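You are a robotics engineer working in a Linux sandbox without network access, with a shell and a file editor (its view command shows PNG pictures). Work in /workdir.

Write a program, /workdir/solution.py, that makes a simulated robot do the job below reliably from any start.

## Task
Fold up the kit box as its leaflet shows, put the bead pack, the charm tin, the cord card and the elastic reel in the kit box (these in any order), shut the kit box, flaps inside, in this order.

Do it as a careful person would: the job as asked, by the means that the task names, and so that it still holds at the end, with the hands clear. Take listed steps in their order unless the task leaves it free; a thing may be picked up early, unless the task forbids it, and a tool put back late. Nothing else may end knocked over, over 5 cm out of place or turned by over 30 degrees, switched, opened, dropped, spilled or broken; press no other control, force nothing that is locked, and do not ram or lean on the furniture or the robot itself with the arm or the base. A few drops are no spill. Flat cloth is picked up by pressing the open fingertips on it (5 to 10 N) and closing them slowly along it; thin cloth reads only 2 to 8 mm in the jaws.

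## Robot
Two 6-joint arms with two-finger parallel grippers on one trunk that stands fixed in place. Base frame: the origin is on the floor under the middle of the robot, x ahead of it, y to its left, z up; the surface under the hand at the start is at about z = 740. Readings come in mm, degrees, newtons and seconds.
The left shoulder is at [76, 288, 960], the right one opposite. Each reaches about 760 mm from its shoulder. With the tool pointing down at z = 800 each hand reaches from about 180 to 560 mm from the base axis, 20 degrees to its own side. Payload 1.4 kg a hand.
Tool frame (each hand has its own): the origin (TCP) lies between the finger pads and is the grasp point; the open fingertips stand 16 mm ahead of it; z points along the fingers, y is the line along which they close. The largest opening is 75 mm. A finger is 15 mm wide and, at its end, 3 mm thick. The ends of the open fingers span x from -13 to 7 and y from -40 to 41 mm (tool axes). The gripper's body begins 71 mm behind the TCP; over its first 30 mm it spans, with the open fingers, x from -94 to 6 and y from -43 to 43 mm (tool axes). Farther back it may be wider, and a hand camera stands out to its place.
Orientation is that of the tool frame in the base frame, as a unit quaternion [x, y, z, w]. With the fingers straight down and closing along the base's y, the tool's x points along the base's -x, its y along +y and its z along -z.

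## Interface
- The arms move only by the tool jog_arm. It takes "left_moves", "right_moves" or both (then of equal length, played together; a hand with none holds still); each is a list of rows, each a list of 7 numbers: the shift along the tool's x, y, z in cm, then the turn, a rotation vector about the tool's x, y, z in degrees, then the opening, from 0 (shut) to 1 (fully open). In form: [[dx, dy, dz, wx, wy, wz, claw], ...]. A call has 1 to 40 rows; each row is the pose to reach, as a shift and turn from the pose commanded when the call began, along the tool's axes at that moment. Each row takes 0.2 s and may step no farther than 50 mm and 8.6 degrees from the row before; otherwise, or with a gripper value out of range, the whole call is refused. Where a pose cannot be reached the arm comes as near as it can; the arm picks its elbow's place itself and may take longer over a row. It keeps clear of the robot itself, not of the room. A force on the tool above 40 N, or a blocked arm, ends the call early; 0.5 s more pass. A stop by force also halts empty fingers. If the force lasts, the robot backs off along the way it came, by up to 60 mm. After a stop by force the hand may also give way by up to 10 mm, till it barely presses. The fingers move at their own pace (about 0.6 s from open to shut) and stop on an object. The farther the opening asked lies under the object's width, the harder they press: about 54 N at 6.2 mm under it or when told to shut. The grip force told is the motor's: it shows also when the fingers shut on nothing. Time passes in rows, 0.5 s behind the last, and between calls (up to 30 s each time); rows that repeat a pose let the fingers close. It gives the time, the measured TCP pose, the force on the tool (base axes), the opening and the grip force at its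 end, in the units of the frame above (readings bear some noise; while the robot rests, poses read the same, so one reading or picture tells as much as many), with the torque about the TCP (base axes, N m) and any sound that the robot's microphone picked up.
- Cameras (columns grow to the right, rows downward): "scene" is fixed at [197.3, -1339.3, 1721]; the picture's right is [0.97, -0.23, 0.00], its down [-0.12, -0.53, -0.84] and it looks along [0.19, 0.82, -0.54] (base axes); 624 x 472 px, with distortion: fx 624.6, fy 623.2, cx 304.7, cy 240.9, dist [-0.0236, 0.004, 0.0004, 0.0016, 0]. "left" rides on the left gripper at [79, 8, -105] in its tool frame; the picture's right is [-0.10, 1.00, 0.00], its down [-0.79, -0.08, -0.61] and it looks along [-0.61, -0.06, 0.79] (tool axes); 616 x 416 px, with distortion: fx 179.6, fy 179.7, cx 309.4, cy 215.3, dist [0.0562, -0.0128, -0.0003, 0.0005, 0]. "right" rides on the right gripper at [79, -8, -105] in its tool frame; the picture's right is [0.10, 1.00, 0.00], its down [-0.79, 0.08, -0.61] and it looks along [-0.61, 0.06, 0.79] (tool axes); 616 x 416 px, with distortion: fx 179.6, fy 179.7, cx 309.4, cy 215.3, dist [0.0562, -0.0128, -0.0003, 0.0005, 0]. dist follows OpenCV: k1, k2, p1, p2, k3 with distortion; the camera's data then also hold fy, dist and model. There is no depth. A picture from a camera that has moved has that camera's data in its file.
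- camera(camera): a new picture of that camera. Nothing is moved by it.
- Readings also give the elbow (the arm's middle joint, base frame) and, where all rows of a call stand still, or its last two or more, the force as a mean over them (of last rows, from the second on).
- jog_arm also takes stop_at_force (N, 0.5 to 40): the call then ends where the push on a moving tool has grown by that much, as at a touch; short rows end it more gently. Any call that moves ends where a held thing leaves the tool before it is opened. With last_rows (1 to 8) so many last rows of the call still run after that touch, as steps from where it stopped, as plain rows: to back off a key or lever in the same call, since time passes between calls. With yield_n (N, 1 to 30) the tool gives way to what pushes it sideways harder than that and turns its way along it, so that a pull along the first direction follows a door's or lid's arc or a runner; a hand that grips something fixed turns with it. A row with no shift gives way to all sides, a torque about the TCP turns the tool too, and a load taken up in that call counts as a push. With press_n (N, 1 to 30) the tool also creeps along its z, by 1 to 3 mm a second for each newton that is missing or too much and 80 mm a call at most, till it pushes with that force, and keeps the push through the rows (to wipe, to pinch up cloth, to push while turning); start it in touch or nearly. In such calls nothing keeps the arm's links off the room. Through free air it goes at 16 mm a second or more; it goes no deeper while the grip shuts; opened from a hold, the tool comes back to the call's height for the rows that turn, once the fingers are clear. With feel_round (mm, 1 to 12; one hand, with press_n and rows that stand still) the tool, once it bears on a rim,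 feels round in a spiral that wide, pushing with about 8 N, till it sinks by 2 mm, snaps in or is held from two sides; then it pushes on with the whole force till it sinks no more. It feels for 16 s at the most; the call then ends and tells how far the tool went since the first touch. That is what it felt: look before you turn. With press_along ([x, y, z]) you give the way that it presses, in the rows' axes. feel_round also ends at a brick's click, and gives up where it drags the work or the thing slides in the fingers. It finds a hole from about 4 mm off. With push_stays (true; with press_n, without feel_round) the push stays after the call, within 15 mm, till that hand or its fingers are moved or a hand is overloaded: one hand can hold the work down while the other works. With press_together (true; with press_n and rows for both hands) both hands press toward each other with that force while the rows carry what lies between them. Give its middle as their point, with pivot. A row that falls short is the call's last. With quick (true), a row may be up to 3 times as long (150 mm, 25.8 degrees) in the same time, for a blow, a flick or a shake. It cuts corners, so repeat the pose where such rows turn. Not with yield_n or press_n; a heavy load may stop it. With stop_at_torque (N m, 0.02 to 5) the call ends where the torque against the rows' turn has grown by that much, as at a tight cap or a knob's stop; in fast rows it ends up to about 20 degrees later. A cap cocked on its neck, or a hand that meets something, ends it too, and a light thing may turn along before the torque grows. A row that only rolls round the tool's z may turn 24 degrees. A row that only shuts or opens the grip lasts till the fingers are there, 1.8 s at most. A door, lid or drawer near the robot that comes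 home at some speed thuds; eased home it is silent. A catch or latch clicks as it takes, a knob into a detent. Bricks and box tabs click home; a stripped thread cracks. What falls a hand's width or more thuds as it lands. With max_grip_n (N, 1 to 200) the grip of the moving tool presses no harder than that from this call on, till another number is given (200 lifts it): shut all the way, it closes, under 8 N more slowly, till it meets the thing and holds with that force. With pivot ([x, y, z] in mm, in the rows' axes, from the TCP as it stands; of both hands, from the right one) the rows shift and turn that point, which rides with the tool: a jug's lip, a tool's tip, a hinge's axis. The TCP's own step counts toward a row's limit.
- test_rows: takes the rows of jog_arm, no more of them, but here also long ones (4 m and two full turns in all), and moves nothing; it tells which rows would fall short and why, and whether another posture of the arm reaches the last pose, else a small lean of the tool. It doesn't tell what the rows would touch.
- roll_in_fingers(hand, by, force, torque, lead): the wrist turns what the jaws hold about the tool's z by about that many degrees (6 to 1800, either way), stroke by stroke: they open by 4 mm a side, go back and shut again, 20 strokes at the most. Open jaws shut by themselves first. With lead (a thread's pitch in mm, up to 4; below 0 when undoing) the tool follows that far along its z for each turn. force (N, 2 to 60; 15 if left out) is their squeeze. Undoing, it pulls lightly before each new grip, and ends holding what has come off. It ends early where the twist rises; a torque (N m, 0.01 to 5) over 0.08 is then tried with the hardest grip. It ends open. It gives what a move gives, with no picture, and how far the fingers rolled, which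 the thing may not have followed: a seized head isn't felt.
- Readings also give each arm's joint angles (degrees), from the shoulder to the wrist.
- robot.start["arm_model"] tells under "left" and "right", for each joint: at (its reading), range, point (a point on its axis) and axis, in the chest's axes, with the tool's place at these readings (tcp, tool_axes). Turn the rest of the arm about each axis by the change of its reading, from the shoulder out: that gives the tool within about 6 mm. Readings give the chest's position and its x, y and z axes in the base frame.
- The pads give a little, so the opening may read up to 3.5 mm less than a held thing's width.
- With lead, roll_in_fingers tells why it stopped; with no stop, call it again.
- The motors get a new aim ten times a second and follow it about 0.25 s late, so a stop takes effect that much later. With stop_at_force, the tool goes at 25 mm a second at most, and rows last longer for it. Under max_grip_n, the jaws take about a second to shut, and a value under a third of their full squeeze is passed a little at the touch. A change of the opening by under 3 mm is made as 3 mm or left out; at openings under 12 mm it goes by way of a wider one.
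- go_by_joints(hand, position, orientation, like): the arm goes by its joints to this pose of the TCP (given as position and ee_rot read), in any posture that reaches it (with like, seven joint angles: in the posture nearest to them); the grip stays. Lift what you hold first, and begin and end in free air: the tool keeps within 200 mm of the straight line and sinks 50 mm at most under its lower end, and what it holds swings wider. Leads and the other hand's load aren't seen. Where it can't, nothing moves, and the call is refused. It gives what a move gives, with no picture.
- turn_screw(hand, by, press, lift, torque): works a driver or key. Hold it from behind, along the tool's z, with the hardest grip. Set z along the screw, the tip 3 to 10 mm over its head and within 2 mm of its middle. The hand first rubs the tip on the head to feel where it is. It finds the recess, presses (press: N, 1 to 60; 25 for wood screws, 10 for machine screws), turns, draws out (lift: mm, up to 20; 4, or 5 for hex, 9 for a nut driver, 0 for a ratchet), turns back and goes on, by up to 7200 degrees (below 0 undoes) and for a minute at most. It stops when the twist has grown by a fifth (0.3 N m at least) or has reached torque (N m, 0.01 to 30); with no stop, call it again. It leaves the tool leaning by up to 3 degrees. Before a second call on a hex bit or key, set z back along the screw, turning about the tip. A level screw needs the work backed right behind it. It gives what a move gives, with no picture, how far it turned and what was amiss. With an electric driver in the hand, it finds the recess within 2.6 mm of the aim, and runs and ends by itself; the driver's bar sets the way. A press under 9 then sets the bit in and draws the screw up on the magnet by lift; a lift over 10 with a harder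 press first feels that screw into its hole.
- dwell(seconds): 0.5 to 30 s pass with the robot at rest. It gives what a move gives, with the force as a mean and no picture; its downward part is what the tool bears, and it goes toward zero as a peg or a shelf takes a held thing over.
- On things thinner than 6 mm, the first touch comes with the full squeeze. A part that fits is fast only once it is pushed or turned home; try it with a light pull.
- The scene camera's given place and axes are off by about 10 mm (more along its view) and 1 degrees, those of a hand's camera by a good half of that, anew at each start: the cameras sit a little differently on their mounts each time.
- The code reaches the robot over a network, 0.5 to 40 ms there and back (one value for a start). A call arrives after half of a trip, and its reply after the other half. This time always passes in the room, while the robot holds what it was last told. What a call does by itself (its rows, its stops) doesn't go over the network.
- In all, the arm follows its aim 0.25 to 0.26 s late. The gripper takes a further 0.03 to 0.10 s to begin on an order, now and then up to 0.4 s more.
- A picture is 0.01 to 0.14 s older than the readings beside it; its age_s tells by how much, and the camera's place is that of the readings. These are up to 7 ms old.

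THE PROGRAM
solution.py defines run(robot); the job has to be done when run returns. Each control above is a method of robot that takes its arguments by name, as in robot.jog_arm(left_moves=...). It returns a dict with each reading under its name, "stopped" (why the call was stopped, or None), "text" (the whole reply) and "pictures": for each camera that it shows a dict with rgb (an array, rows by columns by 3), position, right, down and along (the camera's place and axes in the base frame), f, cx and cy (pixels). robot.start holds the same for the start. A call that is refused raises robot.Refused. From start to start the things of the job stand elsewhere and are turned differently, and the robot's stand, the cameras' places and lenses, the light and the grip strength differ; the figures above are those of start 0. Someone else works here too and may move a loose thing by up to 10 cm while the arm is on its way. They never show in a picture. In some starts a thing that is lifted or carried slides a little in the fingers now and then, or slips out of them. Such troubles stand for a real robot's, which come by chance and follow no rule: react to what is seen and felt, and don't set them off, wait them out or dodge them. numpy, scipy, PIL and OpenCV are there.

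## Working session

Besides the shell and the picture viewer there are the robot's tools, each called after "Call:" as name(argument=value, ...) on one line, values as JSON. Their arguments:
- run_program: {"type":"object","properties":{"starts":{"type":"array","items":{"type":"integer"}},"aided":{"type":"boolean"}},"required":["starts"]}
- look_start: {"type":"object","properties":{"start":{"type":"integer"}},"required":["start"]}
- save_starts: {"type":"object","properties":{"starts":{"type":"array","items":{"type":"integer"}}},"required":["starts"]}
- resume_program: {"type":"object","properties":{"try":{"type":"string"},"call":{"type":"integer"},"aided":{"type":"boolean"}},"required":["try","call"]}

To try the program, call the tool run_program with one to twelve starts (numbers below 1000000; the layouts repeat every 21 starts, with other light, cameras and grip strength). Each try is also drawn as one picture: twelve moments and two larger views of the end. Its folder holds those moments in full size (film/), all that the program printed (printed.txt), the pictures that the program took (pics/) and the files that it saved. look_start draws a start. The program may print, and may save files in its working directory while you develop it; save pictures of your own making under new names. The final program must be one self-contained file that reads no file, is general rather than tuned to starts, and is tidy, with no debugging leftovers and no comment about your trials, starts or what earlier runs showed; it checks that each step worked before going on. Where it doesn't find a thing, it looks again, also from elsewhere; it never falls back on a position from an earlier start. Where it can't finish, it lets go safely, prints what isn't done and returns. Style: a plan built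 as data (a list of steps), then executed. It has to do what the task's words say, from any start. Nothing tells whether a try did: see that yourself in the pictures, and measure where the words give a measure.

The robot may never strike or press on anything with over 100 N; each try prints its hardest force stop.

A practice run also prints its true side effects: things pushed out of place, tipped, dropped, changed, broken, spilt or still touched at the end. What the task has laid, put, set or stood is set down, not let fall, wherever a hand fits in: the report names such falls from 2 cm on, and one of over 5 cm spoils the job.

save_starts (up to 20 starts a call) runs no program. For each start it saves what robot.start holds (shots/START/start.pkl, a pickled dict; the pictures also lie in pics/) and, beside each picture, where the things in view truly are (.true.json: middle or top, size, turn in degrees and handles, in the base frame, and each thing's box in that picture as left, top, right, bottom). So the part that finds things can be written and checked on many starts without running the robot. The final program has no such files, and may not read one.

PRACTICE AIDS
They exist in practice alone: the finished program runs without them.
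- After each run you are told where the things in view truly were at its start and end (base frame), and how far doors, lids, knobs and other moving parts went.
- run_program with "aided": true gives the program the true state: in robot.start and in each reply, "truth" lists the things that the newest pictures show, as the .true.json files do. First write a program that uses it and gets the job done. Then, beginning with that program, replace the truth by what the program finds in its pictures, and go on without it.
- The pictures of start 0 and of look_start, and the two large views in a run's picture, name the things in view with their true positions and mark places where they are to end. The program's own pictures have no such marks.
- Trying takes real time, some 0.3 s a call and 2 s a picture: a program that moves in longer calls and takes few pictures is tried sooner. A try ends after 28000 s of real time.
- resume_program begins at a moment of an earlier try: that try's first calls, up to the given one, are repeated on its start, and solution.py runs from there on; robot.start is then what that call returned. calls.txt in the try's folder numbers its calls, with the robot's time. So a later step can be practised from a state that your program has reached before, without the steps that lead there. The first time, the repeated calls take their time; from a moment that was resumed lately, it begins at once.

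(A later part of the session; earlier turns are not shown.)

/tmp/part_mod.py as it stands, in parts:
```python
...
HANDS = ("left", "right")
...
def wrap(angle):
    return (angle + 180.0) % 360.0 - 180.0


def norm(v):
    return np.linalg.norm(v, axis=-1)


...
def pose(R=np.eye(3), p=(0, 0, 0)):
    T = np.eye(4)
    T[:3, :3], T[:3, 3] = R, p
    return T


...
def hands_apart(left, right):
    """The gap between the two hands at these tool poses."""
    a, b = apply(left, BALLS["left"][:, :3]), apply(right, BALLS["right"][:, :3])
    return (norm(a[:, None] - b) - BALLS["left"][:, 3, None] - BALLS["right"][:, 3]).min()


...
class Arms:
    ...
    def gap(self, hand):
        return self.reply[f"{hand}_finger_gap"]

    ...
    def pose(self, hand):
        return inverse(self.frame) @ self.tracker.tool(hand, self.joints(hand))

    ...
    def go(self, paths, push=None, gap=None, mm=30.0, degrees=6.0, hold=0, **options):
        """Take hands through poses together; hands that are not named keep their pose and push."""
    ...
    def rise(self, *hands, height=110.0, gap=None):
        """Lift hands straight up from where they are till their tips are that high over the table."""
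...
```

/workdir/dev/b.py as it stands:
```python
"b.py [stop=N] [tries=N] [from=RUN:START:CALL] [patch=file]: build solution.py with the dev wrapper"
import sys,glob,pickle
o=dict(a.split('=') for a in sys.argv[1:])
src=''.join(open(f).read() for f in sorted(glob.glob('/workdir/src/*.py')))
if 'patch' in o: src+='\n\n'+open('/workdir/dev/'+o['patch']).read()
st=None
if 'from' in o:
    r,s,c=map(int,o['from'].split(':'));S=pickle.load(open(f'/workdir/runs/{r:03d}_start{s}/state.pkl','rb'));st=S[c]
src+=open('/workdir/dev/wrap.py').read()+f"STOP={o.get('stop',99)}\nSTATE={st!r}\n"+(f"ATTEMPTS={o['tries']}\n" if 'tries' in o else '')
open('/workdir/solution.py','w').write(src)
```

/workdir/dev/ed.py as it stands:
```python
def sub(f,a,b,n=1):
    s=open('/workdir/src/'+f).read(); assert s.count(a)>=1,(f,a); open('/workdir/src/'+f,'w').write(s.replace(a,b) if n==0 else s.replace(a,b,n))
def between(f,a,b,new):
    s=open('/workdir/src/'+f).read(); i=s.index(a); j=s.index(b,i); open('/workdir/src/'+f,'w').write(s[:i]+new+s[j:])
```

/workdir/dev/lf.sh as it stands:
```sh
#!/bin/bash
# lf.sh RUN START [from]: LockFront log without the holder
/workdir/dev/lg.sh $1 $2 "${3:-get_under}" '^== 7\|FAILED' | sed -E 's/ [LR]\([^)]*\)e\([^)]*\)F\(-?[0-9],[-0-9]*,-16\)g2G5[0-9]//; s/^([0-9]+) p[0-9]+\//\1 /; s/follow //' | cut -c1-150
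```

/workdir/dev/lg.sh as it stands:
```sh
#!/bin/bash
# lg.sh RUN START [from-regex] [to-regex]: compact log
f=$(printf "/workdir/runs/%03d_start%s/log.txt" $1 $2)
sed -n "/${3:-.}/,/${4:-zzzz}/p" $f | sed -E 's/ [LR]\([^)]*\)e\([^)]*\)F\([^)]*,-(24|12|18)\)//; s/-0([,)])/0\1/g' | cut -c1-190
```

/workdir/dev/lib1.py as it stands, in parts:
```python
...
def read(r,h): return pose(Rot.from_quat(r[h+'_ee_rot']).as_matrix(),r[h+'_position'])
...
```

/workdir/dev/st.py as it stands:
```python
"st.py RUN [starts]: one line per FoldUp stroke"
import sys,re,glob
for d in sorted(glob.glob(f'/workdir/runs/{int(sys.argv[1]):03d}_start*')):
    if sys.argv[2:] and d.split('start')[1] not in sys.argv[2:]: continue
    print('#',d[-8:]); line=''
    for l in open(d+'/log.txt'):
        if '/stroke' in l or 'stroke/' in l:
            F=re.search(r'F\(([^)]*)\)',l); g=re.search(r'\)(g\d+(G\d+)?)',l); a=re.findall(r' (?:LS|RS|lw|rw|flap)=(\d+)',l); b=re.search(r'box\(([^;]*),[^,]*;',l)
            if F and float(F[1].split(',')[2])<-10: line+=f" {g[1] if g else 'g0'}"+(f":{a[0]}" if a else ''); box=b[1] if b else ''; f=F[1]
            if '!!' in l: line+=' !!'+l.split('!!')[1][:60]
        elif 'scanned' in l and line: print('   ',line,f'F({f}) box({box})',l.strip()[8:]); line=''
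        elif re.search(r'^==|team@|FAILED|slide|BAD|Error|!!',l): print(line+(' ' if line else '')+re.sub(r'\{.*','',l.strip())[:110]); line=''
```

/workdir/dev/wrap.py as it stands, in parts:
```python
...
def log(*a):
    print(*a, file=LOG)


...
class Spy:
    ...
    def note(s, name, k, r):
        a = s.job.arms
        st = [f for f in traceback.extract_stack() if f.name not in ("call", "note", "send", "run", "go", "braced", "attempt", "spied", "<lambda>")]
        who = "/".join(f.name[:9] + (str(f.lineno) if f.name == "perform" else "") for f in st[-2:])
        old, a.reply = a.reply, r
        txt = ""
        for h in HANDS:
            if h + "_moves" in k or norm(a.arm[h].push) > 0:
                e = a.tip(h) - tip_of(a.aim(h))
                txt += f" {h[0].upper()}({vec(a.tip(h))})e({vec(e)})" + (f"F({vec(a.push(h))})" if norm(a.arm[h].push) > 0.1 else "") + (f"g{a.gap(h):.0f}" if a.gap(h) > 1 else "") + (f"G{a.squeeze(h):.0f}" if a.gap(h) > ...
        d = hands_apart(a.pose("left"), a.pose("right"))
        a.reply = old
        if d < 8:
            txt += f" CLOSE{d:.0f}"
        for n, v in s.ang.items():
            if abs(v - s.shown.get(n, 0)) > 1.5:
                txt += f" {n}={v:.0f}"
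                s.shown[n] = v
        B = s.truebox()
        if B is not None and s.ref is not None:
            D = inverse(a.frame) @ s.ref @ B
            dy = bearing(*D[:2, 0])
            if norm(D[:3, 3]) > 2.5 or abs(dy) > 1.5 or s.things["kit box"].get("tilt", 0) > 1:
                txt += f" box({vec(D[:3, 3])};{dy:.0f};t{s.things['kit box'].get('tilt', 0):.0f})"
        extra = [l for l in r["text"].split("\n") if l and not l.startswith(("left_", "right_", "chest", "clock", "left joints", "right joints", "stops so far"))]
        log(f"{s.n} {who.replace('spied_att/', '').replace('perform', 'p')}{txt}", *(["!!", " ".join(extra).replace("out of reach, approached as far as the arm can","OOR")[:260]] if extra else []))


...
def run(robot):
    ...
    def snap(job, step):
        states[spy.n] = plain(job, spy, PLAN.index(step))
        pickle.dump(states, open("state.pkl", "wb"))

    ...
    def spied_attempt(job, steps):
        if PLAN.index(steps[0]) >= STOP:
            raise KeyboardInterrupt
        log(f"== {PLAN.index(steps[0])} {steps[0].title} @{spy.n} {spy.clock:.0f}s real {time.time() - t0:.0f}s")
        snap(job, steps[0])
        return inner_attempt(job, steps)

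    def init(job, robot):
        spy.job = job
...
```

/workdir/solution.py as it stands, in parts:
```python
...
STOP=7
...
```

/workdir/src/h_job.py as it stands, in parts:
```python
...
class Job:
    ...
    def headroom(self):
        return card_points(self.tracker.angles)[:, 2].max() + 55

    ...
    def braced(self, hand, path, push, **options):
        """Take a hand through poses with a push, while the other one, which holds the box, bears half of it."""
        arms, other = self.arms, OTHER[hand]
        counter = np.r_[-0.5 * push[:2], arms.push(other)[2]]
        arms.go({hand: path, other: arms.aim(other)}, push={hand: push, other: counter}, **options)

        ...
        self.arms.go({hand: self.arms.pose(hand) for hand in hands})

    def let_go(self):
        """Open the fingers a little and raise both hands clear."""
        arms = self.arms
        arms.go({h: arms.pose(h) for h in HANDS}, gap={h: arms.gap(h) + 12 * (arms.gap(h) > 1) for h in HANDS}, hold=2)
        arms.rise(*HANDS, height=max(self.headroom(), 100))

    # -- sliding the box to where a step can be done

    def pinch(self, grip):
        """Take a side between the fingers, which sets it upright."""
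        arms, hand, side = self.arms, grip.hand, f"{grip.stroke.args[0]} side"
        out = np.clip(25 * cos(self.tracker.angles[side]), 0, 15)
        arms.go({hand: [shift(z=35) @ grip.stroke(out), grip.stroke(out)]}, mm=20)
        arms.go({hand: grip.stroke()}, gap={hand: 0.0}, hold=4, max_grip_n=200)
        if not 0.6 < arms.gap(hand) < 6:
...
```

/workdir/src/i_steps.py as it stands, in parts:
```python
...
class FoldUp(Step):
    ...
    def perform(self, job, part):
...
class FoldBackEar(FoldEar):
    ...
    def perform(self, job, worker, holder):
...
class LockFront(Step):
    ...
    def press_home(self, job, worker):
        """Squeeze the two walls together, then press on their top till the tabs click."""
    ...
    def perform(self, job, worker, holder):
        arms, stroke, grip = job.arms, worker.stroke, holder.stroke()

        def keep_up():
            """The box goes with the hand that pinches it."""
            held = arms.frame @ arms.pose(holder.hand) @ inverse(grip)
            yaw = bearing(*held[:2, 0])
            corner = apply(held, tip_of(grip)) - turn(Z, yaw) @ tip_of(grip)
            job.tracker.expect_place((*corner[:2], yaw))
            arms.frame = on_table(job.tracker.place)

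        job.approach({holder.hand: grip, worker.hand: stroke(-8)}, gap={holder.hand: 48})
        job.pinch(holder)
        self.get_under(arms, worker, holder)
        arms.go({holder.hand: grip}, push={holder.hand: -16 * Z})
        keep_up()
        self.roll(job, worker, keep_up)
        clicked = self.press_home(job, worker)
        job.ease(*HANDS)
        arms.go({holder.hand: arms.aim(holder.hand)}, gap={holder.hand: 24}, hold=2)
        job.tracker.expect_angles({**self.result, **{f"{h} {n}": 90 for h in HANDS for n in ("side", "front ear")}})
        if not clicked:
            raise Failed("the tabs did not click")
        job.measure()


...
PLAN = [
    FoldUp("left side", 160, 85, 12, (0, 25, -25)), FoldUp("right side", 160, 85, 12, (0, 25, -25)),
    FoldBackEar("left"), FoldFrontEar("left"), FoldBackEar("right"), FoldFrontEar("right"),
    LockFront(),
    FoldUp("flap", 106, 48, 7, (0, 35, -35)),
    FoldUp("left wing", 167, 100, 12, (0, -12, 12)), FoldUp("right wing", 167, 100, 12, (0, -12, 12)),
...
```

```bash
cd /workdir && dev/lf.sh 62 0 '^209'
```

```text
209 roll/R(15,-48,42)e(6,-2,9)F(0,-3,-10)g41
210 roll/followg41
211 roll/followg41
212 roll R(12,-57,36)e(2,0,0)F(0,0,-5)g16G5 rfe=90 fw=88 wt=70 iw=83 RS=87 lfe=90 !! stopped in row 5 (right hand): the held thing left the tool; 
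213 roll/get_in_st R(12,-57,36)e(2,0,0)F(0,0,-5)g16G5
214 roll/get_in_st R(13,-57,36)e(3,0,0)F(0,0,-5)g16G5
215 roll R(12,-57,35)e(2,0,-1)F(0,0,-5)g16G5
216 roll R(8,-50,36)e(-2,-4,-4)g43 fw=80 wt=59 iw=57 RS=86
217 roll/R(7,-55,20)e(-2,-9,-13)F(0,-1,-6)g40 fw=86 wt=71 iw=73 RS=89
218 roll/R(6,-63,13)e(-1,-11,-6)F(0,-4,-4)g28G1 fw=88 wt=81 iw=86
219 press_hom R(5,-58,10)e(-5,-2,-8)F(0,0,-4)g20G1 iw=84 box(-2,-2,-1;-0;t0)
220 press_hom R(6,-60,10)e(-4,-2,-8)F(0,0,-6)g13G6 wt=71 iw=102 box(-2,-2,-1;-0;t0)
221 press_hom R(5,-60,9)e(-5,0,-9)F(0,0,-8)g12 iw=106 box(-2,-3,0;1;t0) !! stopped in row 3 (right hand): the held thing left the tool; the comman
222 press_hom/get_in_st R(5,-60,9)e(-5,0,-9)F(0,0,-8)g12 box(-2,-3,0;1;t0)
223 press_hom/get_in_st R(4,-60,9)e(-6,0,-9)F(0,0,-8)g12 box(-2,-3,0;1;t0)
224 press_hom R(3,-64,4)e(-7,-4,-14)F(0,0,-8)g13 box(-3,-2,-1;-0;t0)
225 press_hom R(4,-63,5)e(-6,-1,-13)F(0,0,-10)g9G54 wt=73 box(-3,-2,-1;-0;t0)
226 press_hom R(10,-66,11)e(0,-5,-7)g29 box(-3,-2,-1;-0;t0)
227 press_hom R(10,-64,60)e(0,-3,-2)g29 box(-3,-2,-1;-0;t0)
228 press_hom R(12,-60,63)e(2,0,3) box(-3,-2,-1;-0;t0)
229 press_hom R(11,-63,49)e(1,-3,-1) box(-3,-2,-1;-0;t0)
230 press_hom R(11,-62,48)e(1,-2,2)F(0,0,-2) iw=105 box(-3,-2,-1;-0;t0)
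231 press_hom R(11,-62,48)e(1,-2,2)F(0,0,-6) wt=81 iw=98 box(-3,-2,-1;-0;t0) !! heard: click, click
232 ease L(-98,12,16)e(0,-1,0)g2G54 R(12,-63,48)e(1,-2,-1) box(-3,-2,-1;-0;t0)
233 p1714 L(-97,13,17)e(1,-1,1)g24 box(-3,-2,0;-0;t0)
234 measure/rise L(-96,10,103)e(1,-2,1)g24 R(12,-65,100)e(0,-2,-2) box(-3,-2,0;-0;t0)
   look@236 ok n2 fit102,121 place(383,132,-5) off(-3,0,0;0.1)
== end @236 324s real 392s {'rfe': 89.5, 'fw': 89.4, 'wt': 80.8, 'iw': 98.1, 'RS': 88.6, 'rbe': 89.9, 'bw': -0.0, 'lfe': 89.6, 'LS': 90.7, 'lbe': 80.5
```

```bash
cd /workdir && python3 - <<'E'
s=open('dev/wrap.py').read()
s=s.replace('''        if PLAN.index(steps[0]) >= STOP:
            raise KeyboardInterrupt
        log(f"== {PLAN.index(steps[0])} {steps[0].title} @{spy.n} {spy.clock:.0f}s real {time.time() - t0:.0f}s")
        snap(job, steps[0])
''','''        log(f"== {PLAN.index(steps[0])} {steps[0].title} @{spy.n} {spy.clock:.0f}s real {time.time() - t0:.0f}s")
        snap(job, steps[0])
        if PLAN.index(steps[0]) >= STOP:
            raise KeyboardInterrupt
''')
open('dev/wrap.py','w').write(s)
E
python3 dev/b.py tries=2 from=58:0:183
```

```text
(no output)
```

Call:
resume_program(try="058_start0", call=183, aided=true)

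```text
start 0: the program ran to its end; ended at 336 s after 59 calls; force stops 0; side effects: none; picture: runs/063_start0/film.png
truly, at the start (base frame, mm): kit box middle [427.0, 132.0, 741.0], turned -103.0 degrees; bead pack middle [616.0, -187.0, 754.0], turned 91.0 degrees; kit box inside top [428.0, 132.0, 743.0], turned -103.0 degrees; charm tin middle [546.0, -188.0, 754.0], turned 91.0 degrees; cord card middle [471.0, -190.0, 754.0], turned 91.0 degrees; elastic reel middle [396.0, -191.0, 754.0], turned 91.0 degrees; kit box right front ear middle [315.0, 37.0, 741.0], turned to -0.0 degrees (shut 90.0, open 0.0); kit box front wall middle [343.0, 151.0, 741.0], turned to -0.0 degrees (shut 90.0, open 0.0); kit box wall top middle [319.0, 157.0, 741.0], turned to -0.0 degrees (shut 90.0, open 0.0); kit box inner wall middle [295.0, 162.0, 741.0], turned to 0.0 degrees (shut 90.0, open 0.0); kit box right side middle [401.0, 17.0, 741.0], turned to 0.0 degrees (shut 90.0, open 0.0); kit box right back ear middle [484.0, -1.0, 741.0], turned to 0.0 degrees (shut 90.0, open 0.0); kit box back wall middle [510.0, 114.0, 741.0], turned to -0.0 degrees (shut 90.0, open 0.0); kit box left front ear middle [367.0, 267.0, 741.0], turned to -0.0 degrees (shut 90.0, open 0.0); kit box left side middle [453.0, 248.0, 741.0], turned to 0.0 degrees (shut 90.0, open 0.0); kit box left back ear middle [536.0, 229.0, 741.0], turned to 0.0 degrees (shut 90.0, open 0.0)
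truly, at the end (base frame, mm): kit box middle [381.0, 131.0, 742.0], turned -5.0 degrees; bead pack middle [616.0, -187.0, 754.0], turned 91.0 degrees; kit box inside top [381.0, 132.0, 743.0], turned -5.0 degrees; charm tin middle [546.0, -188.0, 754.0], turned 91.0 degrees; cord card middle [471.0, -190.0, 754.0], turned 91.0 degrees; elastic reel middle [396.0, -191.0, 754.0], turned 91.0 degrees; kit box left back ear middle [311.0, 202.0, 766.0], turned to 80.5 degrees (shut 90.0, open 0.0); kit box right back ear middle [463.0, 185.0, 768.0], turned to 89.9 degrees (shut 90.0, open 0.0); kit box back wall middle [388.0, 216.0, 742.0], turned to -0.0 degrees (shut 90.0, open 0.0); kit box lid middle [395.0, 296.0, 742.0], turned to 0.0 degrees (shut 90.0, open 0.0); kit box left side middle [282.0, 139.0, 763.0], turned to 82.3 degrees (shut 90.0, open 0.0); kit box right side middle [481.0, 122.0, 763.0], turned to 77.8 degrees (shut 90.0, open 0.0); kit box inner wall middle [375.0, 62.0, 789.0], turned to 57.9 degrees (shut 90.0, open 0.0); kit box left lid wing middle [288.0, 308.0, 742.0], turned to 1.0 degrees (shut 90.0, open 0.0); kit box right lid wing middle [503.0, 290.0, 742.0], turned to 0.1 degrees (shut 90.0, open 0.0); kit box lid flap middle [401.0, 372.0, 742.0], turned to 0.0 degrees (shut 90.0, open 0.0)
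truly, parts that move: kit box right front ear turns from 90 (shut) to 0 (open) degrees: -0 at the start, -0 to 114 on the way, 87.4 at the end; kit box front wall turns from 90 (shut) to 0 (open) degrees: -0 at the start, -0 to 91.3 on the way, 52 at the end; kit box wall top turns from 90 (shut) to 0 (open) degrees: -0 at the start, -0 to 91.6 on the way, 51 at the end; kit box inner wall turns from 90 (shut) to 0 (open) degrees: 0 at the start, 0 to 111.2 on the way, 57.9 at the end; kit box right side turns from 90 (shut) to 0 (open) degrees: 0 at the start, 0 to 91.9 on the way, 77.8 at the end; kit box right back ear turns from 90 (shut) to 0 (open) degrees: 0 at the start, 0 to 90 on the way, 89.9 at the end; kit box back wall turns from 90 (shut) to 0 (open) degrees: -0 at the start, -0 to 1.2 on the way, -0 at the end; kit box left front ear turns from 90 (shut) to 0 (open) degrees: -0 at the start, -0 to 104.9 on the way, 85.3 at the end
raise and lock the front wall: the tabs did not click
raise and lock the front wall: the box is not where it was
Giving up: the box is not where it was. Not done: raise and lock the front wall; fold up the flap; fold up the
```

```bash
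cd /workdir; python3 dev/st.py 63 | cut -c1-170
```

```text
# 3_start0
== 6 raise and lock the front wall @183 265s real 0s
team@183 [('r', [-1, 10, 25]), ('l', ['left', 90, 15, 42])] margin 11
216 p1712/press_hom L(-93,12,19)e(-2,-1,-0)F(0,0,-16)g2G54 R(8,-58,14)e(-2,-2,-4)F(0,0,-4)g20G3 wt=76 iw=89 bo
FAILED the tabs did not click
team@234 [('r', [-1, 10, 25]), ('l', ['left', 90, 15, 42])] margin 11
look@238 BAD n2 fit30,59 place(382,134,-4)
look@238 BAD n2 fit29,57 place(382,134,-4)
look@238 BAD n2 fit23,64 place(382,134,-4)
look@238 BAD n2 fit28,57 place(382,134,-4)
look@238 BAD n2 fit11,128 place(382,134,-4)
FAILED the box is not where it was
== end @242 336s real 385s 
```

```bash
cd /workdir && dev/lf.sh 63 0 '^209' | sed -E 's/!! stopped.*left the tool.*/!!left/' | grep -v get_in_st
```

```text
209 roll/R(15,-48,41)e(5,-2,8)F(0,-3,-11)g41 box(-2,-1,-1;1;t0)
210 roll/followg41G1 rfe=112 box(-2,-1,-1;1;t0)
211 roll/followg41 box(-2,-1,-1;1;t0)
212 roll R(11,-57,30)e(1,0,-6)F(0,0,-5)g16G4 rfe=90 fw=88 wt=91 iw=68 RS=89 lfe=90 box(-2,0,-1;1;t0)
213 roll R(10,-50,38)e(0,-4,-2)g43 fw=80 wt=65 iw=46 RS=86 box(-2,0,-1;1;t0)
214 roll/R(10,-52,27)e(1,-6,-6)F(0,-1,-6)g40 fw=84 wt=74 iw=58 RS=89 box(-2,0,-1;1;t0)
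215 roll/R(10,-61,15)e(2,-12,-7)F(0,-4,-5)g32 fw=88 wt=92 iw=69
216 press_hom R(8,-58,14)e(-2,-2,-4)F(0,0,-4)g20G3 wt=76 iw=89 box(-2,-2,0;1;t0) !!left
219 press_hom R(7,-57,13)e(-3,-1,-5)F(0,0,-4)g20G2 box(-2,-2,0;1;t0)
220 press_hom R(9,-61,13)e(-1,-2,-5)F(0,0,-6)g13G7 wt=72 iw=101 box(-2,-2,-1;1;t0)
221 press_hom R(10,-61,14)e(0,-1,-4)F(0,0,-8)g13G7 box(-2,-2,-1;1;t0)
222 press_hom R(10,-62,14)e(0,0,-4)F(0,0,-10)g9G31 wt=69 iw=111 box(-2,-2,-1;1;t0)
223 press_hom R(8,-53,14)e(-2,8,-4)g30G1 iw=82 box(-2,-2,0;1;t0)
224 press_hom R(6,-60,57)e(-4,1,-5)g30 rfe=85 fw=52 wt=51 iw=58 RS=79 lfe=88 box(-2,-2,-1;1;t0)
225 press_hom R(7,-60,59)e(-3,0,-1) box(-2,-2,-1;1;t0)
226 press_hom R(9,-59,56)e(-1,1,6) box(-2,-2,-1;1;t0)
227 press_hom R(9,-56,56)e(-1,4,10)F(0,0,-2) rfe=89 fw=55 box(-2,-2,-1;1;t0)
228 press_hom R(9,-54,48)e(-1,6,2)F(0,0,-6) rfe=94 wt=56 iw=67 RS=90 box(-2,-2,-1;1;t0)
229 press_hom box(-2,-2,-1;1;t0)
230 press_hom wt=53 iw=70 box(-2,-2,-1;1;t0)
231 ease L(-96,10,17)e(1,-3,1)g2G54 R(6,-54,46)e(-4,0,-4) box(-2,-3,0;1;t0)
232 p1714 L(-97,10,16)e(0,-3,1)g24 iw=64 RS=86 LS=86 box(-2,-3,0;1;t0)
   FAILED the tabs did not click
```

```bash
cd /workdir && python3 - <<'E'
import sys; sys.path.insert(0,'dev')
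from ed import *
between('i_steps.py','    def press_home(','''    def perform(self, job, worker, holder):
        arms, stroke, grip''','''    def press_home(self, job, worker):
        """Slide down both walls with a light squeeze, which draws the tabs into the slots; then press on the top."""
        arms, hand, at = job.arms, worker.hand, partial(self.upright, worker)
        arms.heard = ""
        job.braced(hand, at(-55, 15), -2 * Z, gap={hand: 22}, mm=4, hold=1)
        arms.go({hand: at(-61, 15)}, {hand: -2 * Z}, {hand: 0}, mm=2, hold=5, max_grip_n=11)
        arms.go({hand: at(-61, 4)}, {hand: -21 * Z}, mm=3, hold=3)
        arms.go({hand: at(-61, 4)}, {hand: -12 * Z}, hold=2, max_grip_n=200)
        arms.go({hand: at(-61, 6)}, gap={hand: 30}, hold=3)
        arms.go({hand: at(-61, 62)})
        arms.go({hand: at(-60, 60)}, gap={hand: 0}, hold=3)
        arms.go({hand: at(-60, 50)}, mm=5)
        for force in (2, 6, 12, 18):
            arms.go({hand: at(-60, 46)}, {hand: -force * Z}, hold=2)
            if "click" in arms.heard and force > 2:
                return True
        return False

''')
E
python3 dev/b.py tries=1 from=58:0:183
```

```text
(no output)
```

Call:
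resume_program(try="058_start0", call=183, aided=true)

```text
start 0: the program ran to its end; ended at 312 s after 41 calls; force stops 1, the hardest at 40 N; side effects: kit box front is still touched; kit box inner is still touched; picture: runs/064_start0/film.png
truly, at the start (base frame, mm): kit box middle [427.0, 132.0, 741.0], turned -103.0 degrees; bead pack middle [616.0, -187.0, 754.0], turned 91.0 degrees; kit box inside top [428.0, 132.0, 743.0], turned -103.0 degrees; charm tin middle [546.0, -188.0, 754.0], turned 91.0 degrees; cord card middle [471.0, -190.0, 754.0], turned 91.0 degrees; elastic reel middle [396.0, -191.0, 754.0], turned 91.0 degrees; kit box right front ear middle [315.0, 37.0, 741.0], turned to -0.0 degrees (shut 90.0, open 0.0); kit box front wall middle [343.0, 151.0, 741.0], turned to -0.0 degrees (shut 90.0, open 0.0); kit box wall top middle [319.0, 157.0, 741.0], turned to -0.0 degrees (shut 90.0, open 0.0); kit box inner wall middle [295.0, 162.0, 741.0], turned to 0.0 degrees (shut 90.0, open 0.0); kit box right side middle [401.0, 17.0, 741.0], turned to 0.0 degrees (shut 90.0, open 0.0); kit box right back ear middle [484.0, -1.0, 741.0], turned to 0.0 degrees (shut 90.0, open 0.0); kit box back wall middle [510.0, 114.0, 741.0], turned to -0.0 degrees (shut 90.0, open 0.0); kit box left front ear middle [367.0, 267.0, 741.0], turned to -0.0 degrees (shut 90.0, open 0.0); kit box left side middle [453.0, 248.0, 741.0], turned to 0.0 degrees (shut 90.0, open 0.0); kit box left back ear middle [536.0, 229.0, 741.0], turned to 0.0 degrees (shut 90.0, open 0.0)
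truly, at the end (base frame, mm): kit box middle [374.0, 118.0, 862.0], turned -5.0 degrees; bead pack middle [616.0, -187.0, 754.0], turned 91.0 degrees; kit box inside top [374.0, 120.0, 864.0], turned -5.0 degrees; charm tin middle [546.0, -188.0, 754.0], turned 91.0 degrees; cord card middle [471.0, -190.0, 754.0], turned 91.0 degrees; elastic reel middle [396.0, -191.0, 754.0], turned 91.0 degrees; kit box inner wall middle [371.0, 76.0, 900.0], turned to 78.7 degrees (shut 90.0, open 0.0); kit box front wall middle [369.0, 56.0, 893.0], turned to 85.5 degrees (shut 90.0, open 0.0); kit box wall top middle [369.0, 60.0, 916.0], turned to 61.0 degrees (shut 90.0, open 0.0); kit box left side middle [278.0, 130.0, 885.0], turned to 87.6 degrees (shut 90.0, open 0.0); kit box left back ear middle [307.0, 192.0, 877.0], turned to 80.5 degrees (shut 90.0, open 0.0); kit box right front ear middle [439.0, 54.0, 892.0], turned to 89.1 degrees (shut 90.0, open 0.0); kit box left front ear middle [299.0, 67.0, 894.0], turned to 89.1 degrees (shut 90.0, open 0.0); kit box right side middle [472.0, 112.0, 883.0], turned to 87.6 degrees (shut 90.0, open 0.0); kit box back wall middle [382.0, 203.0, 850.0], turned to -1.3 degrees (shut 90.0, open 0.0); kit box right back ear middle [453.0, 174.0, 876.0], turned to 89.8 degrees (shut 90.0, open 0.0)
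truly, parts that move: kit box right front ear turns from 90 (shut) to 0 (open) degrees: -0 at the start, -0 to 114.6 on the way, 89.1 at the end; kit box front wall turns from 90 (shut) to 0 (open) degrees: -0 at the start, -0 to 91.3 on the way, 85.5 at the end; kit box wall top turns from 90 (shut) to 0 (open) degrees: -0 at the start, -0 to 86.2 on the way, 61 at the end; kit box inner wall turns from 90 (shut) to 0 (open) degrees: 0 at the start, 0 to 95.2 on the way, 78.7 at the end; kit box right side turns from 90 (shut) to 0 (open) degrees: 0 at the start, 0 to 91.9 on the way, 87.6 at the end; kit box right back ear turns from 90 (shut) to 0 (open) degrees: 0 at the start, 0 to 90 on the way, 89.8 at the end; kit box back wall turns from 90 (shut) to 0 (open) degrees: -0 at the start, -1.3 to 1.1 on the way, -1.3 at the end; kit box left front ear turns from 90 (shut) to 0 (open) degrees: -0 at the start, -0 to 105.6 on the way, 89.1 at the end
raise and lock the front wall: stopped in row 2 (left hand): the force on the tool passed its limit at 40 N (t
Giving up: stopped in row 2 (left hand): the force on the tool passed its limit at 40 N (the readings are from
```

```bash
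cd /workdir && sed -i "s#| cut -c1-150#| sed -E 's/!! stopped.*left the tool.*/!!left/' | grep -v get_in_st | cut -c1-150#" dev/lf.sh; dev/lf.sh 64 0 '^212';  python3 dev/st.py 64 | cut -c1-170 | tail -n +4
```

```text
212 roll R(13,-55,38)e(3,2,2)F(0,0,-5)g16G4 rfe=89 fw=88 wt=67 iw=83 RS=87 lfe=90 !!left
215 roll R(12,-55,37)e(2,2,1)F(0,0,-5)g16G4 box(-1,2,-1;1;t0)
216 roll R(8,-48,36)e(-1,-2,-4)g42 fw=80 wt=55 iw=61 box(-1,2,-1;1;t0)
217 roll/R(7,-53,21)e(-2,-7,-12)F(0,-1,-6)g42 fw=84 wt=61 iw=79 RS=89 box(-1,2,-1;1;t0)
218 roll/R(7,-66,12)e(-1,-14,-6)F(0,-4,-4)g29G2 fw=89 wt=75 iw=95
219 press_hom R(6,-58,12)e(-4,-3,-3)F(0,0,-2)g22 iw=87 box(-2,-2,0;1;t0) !! stopped in row 2 (left hand): the force on the tool passed its limit at
   FAILED stopped in row 2 (left hand): the force on the tool passed its limit at 40 N (the readings are from after the stop); the commanded pose is n
212 p1713/roll L(-93,14,18)e(-2,0,-1)F(0,0,-16)g2G54 R(13,-55,38)e(3,2,2)F(0,0,-5)g16G4 rfe=89 fw=88 wt=67 iw=
219 p1714/press_hom L(-93,12,19)e(-2,0,-0)F(0,0,-16)g2G54 R(6,-58,12)e(-4,-3,-3)F(0,0,-2)g22 iw=87 box(-2,-2,0
FAILED stopped in row 2 (left hand): the force on the tool passed its limit at 40 N (the readings are from aft
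== end @224 312s real 271s 
```

```bash
cd /workdir && tail -9 runs/064_start0/log.txt | cut -c1-330; grep -h "passed its limit" runs/*/log.txt | grep -v FAILED | cut -c1-170 | tail -8
```

```text
218 roll/follow L(-96,16,16)e(-6,3,-3)F(0,2,-16)g2G54 R(7,-66,12)e(-1,-14,-6)F(0,-4,-4)g29G2 fw=89 wt=75 iw=95
219 p1714/press_hom L(-93,12,19)e(-2,0,-0)F(0,0,-16)g2G54 R(6,-58,12)e(-4,-3,-3)F(0,0,-2)g22 iw=87 box(-2,-2,0;1;t0) !! stopped in row 2 (left hand): the force on the tool passed its limit at 40 N (the readings are from after the stop); the commanded pose is now the measured one
220 press_hom/get_in_st L(-93,13,19)e(-2,0,-0)F(0,0,-16)g2G54 R(6,-58,12)e(-4,-3,-3)F(0,0,-2)g22G1 box(-2,-2,0;1;t0)
221 press_hom/get_in_st L(-93,12,19)e(-2,0,-0)F(0,0,-16)g2G54 R(5,-57,12)e(-5,-2,-3)F(0,0,-2)g22 box(-2,-2,0;1;t0)
   FAILED stopped in row 2 (left hand): the force on the tool passed its limit at 40 N (the readings are from after the stop); the commanded pose is now the measured one
222 let_go L(-96,14,17)e(-1,0,0)g14 R(4,-56,12)e(-1,1,0)g35G1 fw=86 wt=67 iw=76 LS=88 box(-2,-6,0;1;t0)
223 let_go/rise L(-98,16,106)e(-2,2,0)g14 R(2,-60,102)e(-3,-4,-5)g35G3 wt=61 iw=79 RS=88 box(-4,-14,81;1;t7)
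224 <module>/rise L(-97,15,145)e(1,-1,-1)g14 R(-1,-63,142)e(-3,-3,-4)g35G3 box(-7,-17,120;1;t8)
== end @224 312s real 271s {'rfe': 89.1, 'fw': 85.5, 'wt': 61.0, 'iw': 78.7, 'RS': 87.6, 'rbe': 89.8, 'bw': -1.3, 'lfe': 89.1, 'LS': 87.6, 'lbe': 80.5, 'lw': 0.3, 'rw': 0.1, 'lid': 0.4}
69 83s spied_att/perform1504 L(-29,-6,6)e(1,-6,4)F(0,0,-22) R(143,-24,6)e(12,1,4) !! ['stops so far: 1, the hardest at 40 N', 'stopped in row 5 (right hand): the force on
88 106s spied_att/perform1504 L(-30,-3,5)e(0,-3,4)F(0,0,-22) R(153,-27,5)e(23,-2,2) !! ['stops so far: 2, the hardest at 40 N', 'stopped in row 5 (right hand): the force 
182 p1625/get_under R(13,-158,7)e(6,-17,-1) box(0,2,20;-0;t6) !! stopped in row 4 (right hand): the force on the tool passed its limit at 40 N (the reading
193 p1625/get_under R(10,-162,3)e(2,-22,-5) box(2,2,23;0;t6) !! stopped in row 4 (right hand): the force on the tool passed its limit at 40 N (the reading
111 p1529 L(-29,-4,10)e(1,-4,8)F(0,0,-22) R(148,2,4)e(18,2,3)F(0,0,-2) !! stopped in row 5 (right hand): the force on the tool passed its limit at 40 N (the reading
60 p1554/stroke R(-68,-27,20)e(19,-2,-0)F(0,0,-8)g36G5 LS=41 box(41,10,-1;3;t0) !! stopped in row 2 (right hand): the force on the tool passed its limit at 40 N (the read
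231 let_go L(-110,19,3)e(-11,4,-14)g14 R(11,-60,24)e(0,-1,-0)g41 lfe=86 fw=60 LS=82 box(-6,18,-1;1;t0) !! stopped in row 2 (left hand): the force on the tool passed its l
219 p1714/press_hom L(-93,12,19)e(-2,0,-0)F(0,0,-16)g2G54 R(6,-58,12)e(-4,-3,-3)F(0,0,-2)g22 iw=87 box(-2,-2,0;1;t0) !! stopped in row 2 (left hand): the force on the too
```

```bash
cd /workdir && python3 - <<'E'
import sys; sys.path.insert(0,'dev')
from ed import *
sub('i_steps.py','job.braced(hand, at(-55, 15), -2 * Z, gap={hand: 22}, mm=4, hold=1)','arms.go({hand: at(-55, 15)}, {hand: -2 * Z}, {hand: 22}, mm=4, hold=1)')
sub('i_steps.py','push={holder.hand: -16 * Z}','{holder.hand: -13 * Z}')
between('h_job.py','    def let_go(self):','    # -- sliding','''    def let_go(self):
        """Open the fingers that may hold something, and raise both hands clear."""
        arms = self.arms
        wider = {hand: np.interp(arms.gap(hand), [0.5, 1, 6, 10], [0, 16, 22, 40]) + arms.gap(hand) for hand in HANDS}
        arms.go({hand: arms.pose(hand) for hand in HANDS}, gap=wider, hold=3, max_grip_n=200)
        arms.rise(*HANDS, height=max(self.headroom(), 100))

''')
s=open('dev/wrap.py').read()
s=s.replace('''        d = hands_apart(a.pose''','''                if norm(np.array(r[h + "_wrist_force"])) > 32: txt += f"W{norm(np.array(r[h + '_wrist_force'])):.0f}"
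        d = hands_apart(a.pose''')
open('dev/wrap.py','w').write(s)
E
sed -i 's/,-16\\)g2G5\[0-9\]/,-13\\)g2G5[0-9]/' dev/lf.sh; python3 dev/b.py tries=1 from=58:0:183
```

```text
(no output)
```

Call:
resume_program(try="058_start0", call=183, aided=true)

```text
start 0: the program ran to its end; ended at 524 s after 175 calls; force stops 0; side effects: none; picture: runs/065_start0/film.png
truly, at the start (base frame, mm): kit box middle [427.0, 132.0, 741.0], turned -103.0 degrees; bead pack middle [616.0, -187.0, 754.0], turned 91.0 degrees; kit box inside top [428.0, 132.0, 743.0], turned -103.0 degrees; charm tin middle [546.0, -188.0, 754.0], turned 91.0 degrees; cord card middle [471.0, -190.0, 754.0], turned 91.0 degrees; elastic reel middle [396.0, -191.0, 754.0], turned 91.0 degrees; kit box right front ear middle [315.0, 37.0, 741.0], turned to -0.0 degrees (shut 90.0, open 0.0); kit box front wall middle [343.0, 151.0, 741.0], turned to -0.0 degrees (shut 90.0, open 0.0); kit box wall top middle [319.0, 157.0, 741.0], turned to -0.0 degrees (shut 90.0, open 0.0); kit box inner wall middle [295.0, 162.0, 741.0], turned to 0.0 degrees (shut 90.0, open 0.0); kit box right side middle [401.0, 17.0, 741.0], turned to 0.0 degrees (shut 90.0, open 0.0); kit box right back ear middle [484.0, -1.0, 741.0], turned to 0.0 degrees (shut 90.0, open 0.0); kit box back wall middle [510.0, 114.0, 741.0], turned to -0.0 degrees (shut 90.0, open 0.0); kit box left front ear middle [367.0, 267.0, 741.0], turned to -0.0 degrees (shut 90.0, open 0.0); kit box left side middle [453.0, 248.0, 741.0], turned to 0.0 degrees (shut 90.0, open 0.0); kit box left back ear middle [536.0, 229.0, 741.0], turned to 0.0 degrees (shut 90.0, open 0.0)
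truly, at the end (base frame, mm): kit box middle [553.0, 22.0, 741.0], turned 54.0 degrees; bead pack middle [616.0, -187.0, 754.0], turned 91.0 degrees; kit box inside top [552.0, 23.0, 743.0], turned 54.0 degrees; charm tin middle [546.0, -188.0, 754.0], turned 91.0 degrees; cord card middle [471.0, -190.0, 754.0], turned 91.0 degrees; elastic reel middle [396.0, -191.0, 754.0], turned 91.0 degrees; kit box wall top middle [603.0, -14.0, 785.0], turned to 81.0 degrees (shut 90.0, open 0.0); kit box inner wall middle [599.0, -12.0, 764.0], turned to 97.9 degrees (shut 90.0, open 0.0); kit box front wall middle [605.0, -16.0, 763.0], turned to 89.4 degrees (shut 90.0, open 0.0); kit box left back ear middle [458.0, 2.0, 763.0], turned to 80.5 degrees (shut 90.0, open 0.0); kit box left side middle [497.0, -56.0, 763.0], turned to 90.6 degrees (shut 90.0, open 0.0); kit box lid flap middle [364.0, 160.0, 756.0], turned to 56.7 degrees (shut 90.0, open 0.0); kit box left front ear middle [562.0, -70.0, 763.0], turned to 89.6 degrees (shut 90.0, open 0.0); kit box right back ear middle [547.0, 116.0, 763.0], turned to 89.8 degrees (shut 90.0, open 0.0); kit box right side middle [610.0, 100.0, 763.0], turned to 88.6 degrees (shut 90.0, open 0.0); kit box back wall middle [484.0, 72.0, 741.0], turned to 0.0 degrees (shut 90.0, open 0.0)
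truly, parts that move: kit box right front ear turns from 90 (shut) to 0 (open) degrees: -0 at the start, -0 to 114 on the way, 89.5 at the end; kit box front wall turns from 90 (shut) to 0 (open) degrees: -0 at the start, -0 to 91.3 on the way, 89.4 at the end; kit box wall top turns from 90 (shut) to 0 (open) degrees: -0 at the start, -0 to 92 on the way, 81 at the end; kit box inner wall turns from 90 (shut) to 0 (open) degrees: 0 at the start, 0 to 108.8 on the way, 97.9 at the end; kit box right side turns from 90 (shut) to 0 (open) degrees: 0 at the start, 0 to 91.9 on the way, 88.6 at the end; kit box right back ear turns from 90 (shut) to 0 (open) degrees: 0 at the start, 0 to 90 on the way, 89.8 at the end; kit box back wall turns from 90 (shut) to 0 (open) degrees: -0 at the start, -0.2 to 9.6 on the way, 0 at the end; kit box left front ear turns from 90 (shut) to 0 (open) degrees: -0 at the start, -0 to 106 on the way, 89.6 at the end
raise the lid: it lies too low
Giving up: it lies too low. Not done: raise the lid; put the bead pack in the box; put the cord card in the bo
```

```bash
cd /workdir && dev/lf.sh 65 0 '^21[01]';  python3 dev/st.py 65 | cut -c1-170 | tail -n +4 | grep -v "^[0-9]"
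```

```text
210 roll/followg41 box(-3,-1,-1;0;t0)
211 roll/followg41 box(-2,-1,-1;0;t0)
212 roll R(9,-58,27)e(-1,-1,-9)F(0,0,-5)g16G6 rfe=90 wt=90 iw=70 RS=89 lfe=90 box(-3,-1,-1;0;t0)
213 roll R(10,-50,37)e(0,-4,-3)g43 fw=81 wt=66 iw=46 RS=86 box(-3,-1,-1;0;t0)
214 roll/R(10,-53,27)e(1,-7,-6)F(0,-1,-6)g40 fw=85 wt=75 iw=57 RS=88 box(-3,-1,-1;0;t0)
215 roll/R(10,-62,16)e(2,-13,-6)F(0,-4,-5)g33G1 fw=89 wt=92 iw=68
216 press_hom R(7,-56,14)e(-3,-1,-1)F(0,0,-2)g22G2 iw=67 box(-3,-2,-1;-0;t0)
217 press_hom R(8,-58,14)e(-2,3,-1)F(0,0,-2)g20G9 wt=88 iw=74 box(-3,-2,-1;-0;t0)
218 press_hom R(11,-57,7)e(1,4,3)F(0,0,-21)g21G8 wt=86 iw=77 box(-3,-2,-1;-0;t0)
219 press_homg9G48 wt=71 iw=109 box(-3,-2,-1;-0;t0)
220 press_hom R(11,-64,7)e(1,-3,1)g29 wt=75 iw=104 box(-3,-2,-1;-0;t0)
221 press_hom R(12,-64,65)e(2,-3,3)g29 box(-3,-2,-1;-0;t0)
222 press_hom R(14,-61,64)e(4,-1,4) box(-3,-2,-1;-0;t0)
223 press_hom R(13,-64,50)e(3,-4,0) box(-3,-2,-1;-0;t0)
224 press_hom R(13,-63,47)e(3,-3,1)F(0,0,-2) wt=77 iw=102 box(-3,-2,-1;-0;t0)
225 press_hom R(15,-64,49)e(5,-4,3)F(0,0,-6) wt=81 iw=98 box(-3,-2,-1;-0;t0) !! heard: click, click
226 ease L(-96,15,17)e(1,-1,1)g2G54 R(14,-64,48)e(-1,0,-1) box(-3,-2,0;-0;t0)
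227 p1717 L(-97,16,16)e(0,1,1)g24 box(-3,-2,0;-0;t0)
228 measure/rise L(-97,17,103)e(0,1,1)g24 R(17,-66,99)e(0,0,-3) box(-3,-2,0;-0;t0)
   look@230 ok n2 fit138,156 place(384,136,-4) off(-5,-3,0;-0.6)
== 7 fold up the flap @230 321s real 388s
== 7 fold up the flap @230 321s real 388s
team@230 [('l', ['flap', 0, 7, 1])] margin 10
     g75 g68G13 g68G12 g66G10:26 g57G8:55 F(0,-3,-21) box() flap=24(24)
     g74 g69G9 g69G8 g61G8:54 g40:102 g39 g39 F(0,-3,-21) box() flap=57(57)
== 8 fold up the left wing @259 358s real 552s
team@259 [('l', ['left wing', 12, 14, 1])] margin 10
     g75 g64G15 g64G15 g61G10:28 g55:14 F(3,0,-21) box() lw=12(14)
     g75 g65G14 g65G15 g61G10:41 g51:68 F(3,0,-21) box() lw=33(33)
     g75 g65G10 g65G10 g48:79 g44:94 g12:162 g12 F(3,0,-21) box() lw=99(97)
== 9 fold up the right wing @300 421s real 843s
slide 381,134,-5 -> 561,29,55 of 561,29,55 [('left', 90, 10, 30)]
team@310 [('l', ['right wing', 0, 7, 1])] margin 8
     g75 g70G12 g70G12 g68G9:27 g56G8:54 F(-3,0,-21) box() rw=27(25)
     g75 g69G13 g69G13 g58G2:64 g42:103 g14:164 g14 F(-3,0,-21) box() rw=99(98)
== 10 raise the lid @338 493s real 1168s
team@338 [('l', [0, 1]), ('r', [[0, 12], 230, 32, 32, -1])] margin 7
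FAILED it lies too low
== end @358 524s real 1307s 
```

```bash
cd /workdir && dev/lg.sh 65 0 '^== 10' | cut -c1-150 | head -30; grep -o "W[0-9][0-9]" runs/065_start0/log.txt | sort | uniq -c
```

```text
== 10 raise the lid @338 493s real 1168s
   team@338 [('l', [0, 1]), ('r', [[0, 12], 230, 32, 32, -1])] margin 7
339 approach/rise L(94,181,103)e(0,-1,-1)g75
340 approach/travel L(-2,273,104)e(-2,1,1) R(-1,12,104)e(-1,0,1)
   look@342 ok n2 fit154,223 place(564,30,55) off(-2,1,0;0.4)
343 p1745/hold R(0,13,12)e(0,1,1)
344 p1745/hold R(-5,11,9)e(-5,-1,8)F(0,0,-13)
345 p1746 L(4,268,12)e(4,-4,1) R(-5,11,9)e(-5,-1,8)F(0,0,-13)
346 p1747 L(2,237,12)e(2,0,1) R(-5,11,9)e(-5,-1,8)F(0,0,-13)
347 p1748/follow L(2,225,56)e(2,-4,7)F(0,0,2) R(-5,11,9)e(-5,-1,7)F(0,0,-13) bw=10 lid=8
348 p1748/follow L(1,208,94)e(1,-1,4)F(0,0,1) R(-5,11,9)e(-5,-1,7)F(0,0,-13) bw=0
349 p1748/follow L(2,177,126)e(2,-4,4)F(0,-1,0) R(-5,11,9)e(-5,-1,7)F(0,0,-13)
350 p1748/follow L(-1,146,141)e(-1,2,-4)F(0,0,-1) R(-5,11,9)e(-5,-1,7)F(0,0,-13) lid=0
351 p1748/follow L(2,108,154)e(2,-3,-1)F(0,-1,0) R(-5,11,9)e(-5,-1,7)F(0,0,-13)
352 p1748/follow L(2,69,156)e(2,-3,-1)F(0,-1,0) R(-4,11,9)e(-4,-1,7)F(0,0,-13)
353 p1748/follow L(0,52,153)e(0,0,-1)F(0,0,0) R(-4,11,9)e(-4,-1,7)F(0,0,-13)
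354 p1749 L(-1,242,95)e(-1,0,1) R(-4,11,9)e(-4,-1,7)F(0,0,-13)
355 measure/rise L(-1,242,191)e(0,0,1) R(-6,11,176)e(-2,1,-15) box(-6,2,-1;-0;t0)
   look@357 ok n2 fit110,156 place(560,26,55) off(-1,0,-1;-0.2)
   scanned bw=0(0) lid=0(0)
   FAILED it lies too low
358 let_go L(5,241,191)e(0,0,0) R(0,10,172)e(0,0,-4)
== end @358 524s real 1307s {'rfe': 89.5, 'fw': 89.4, 'wt': 81.0, 'iw': 97.9, 'RS': 88.6, 'rbe': 89.8, 'bw': 0.0, 'lfe': 89.6, 'LS': 90.6, 'lbe': 80.5
```

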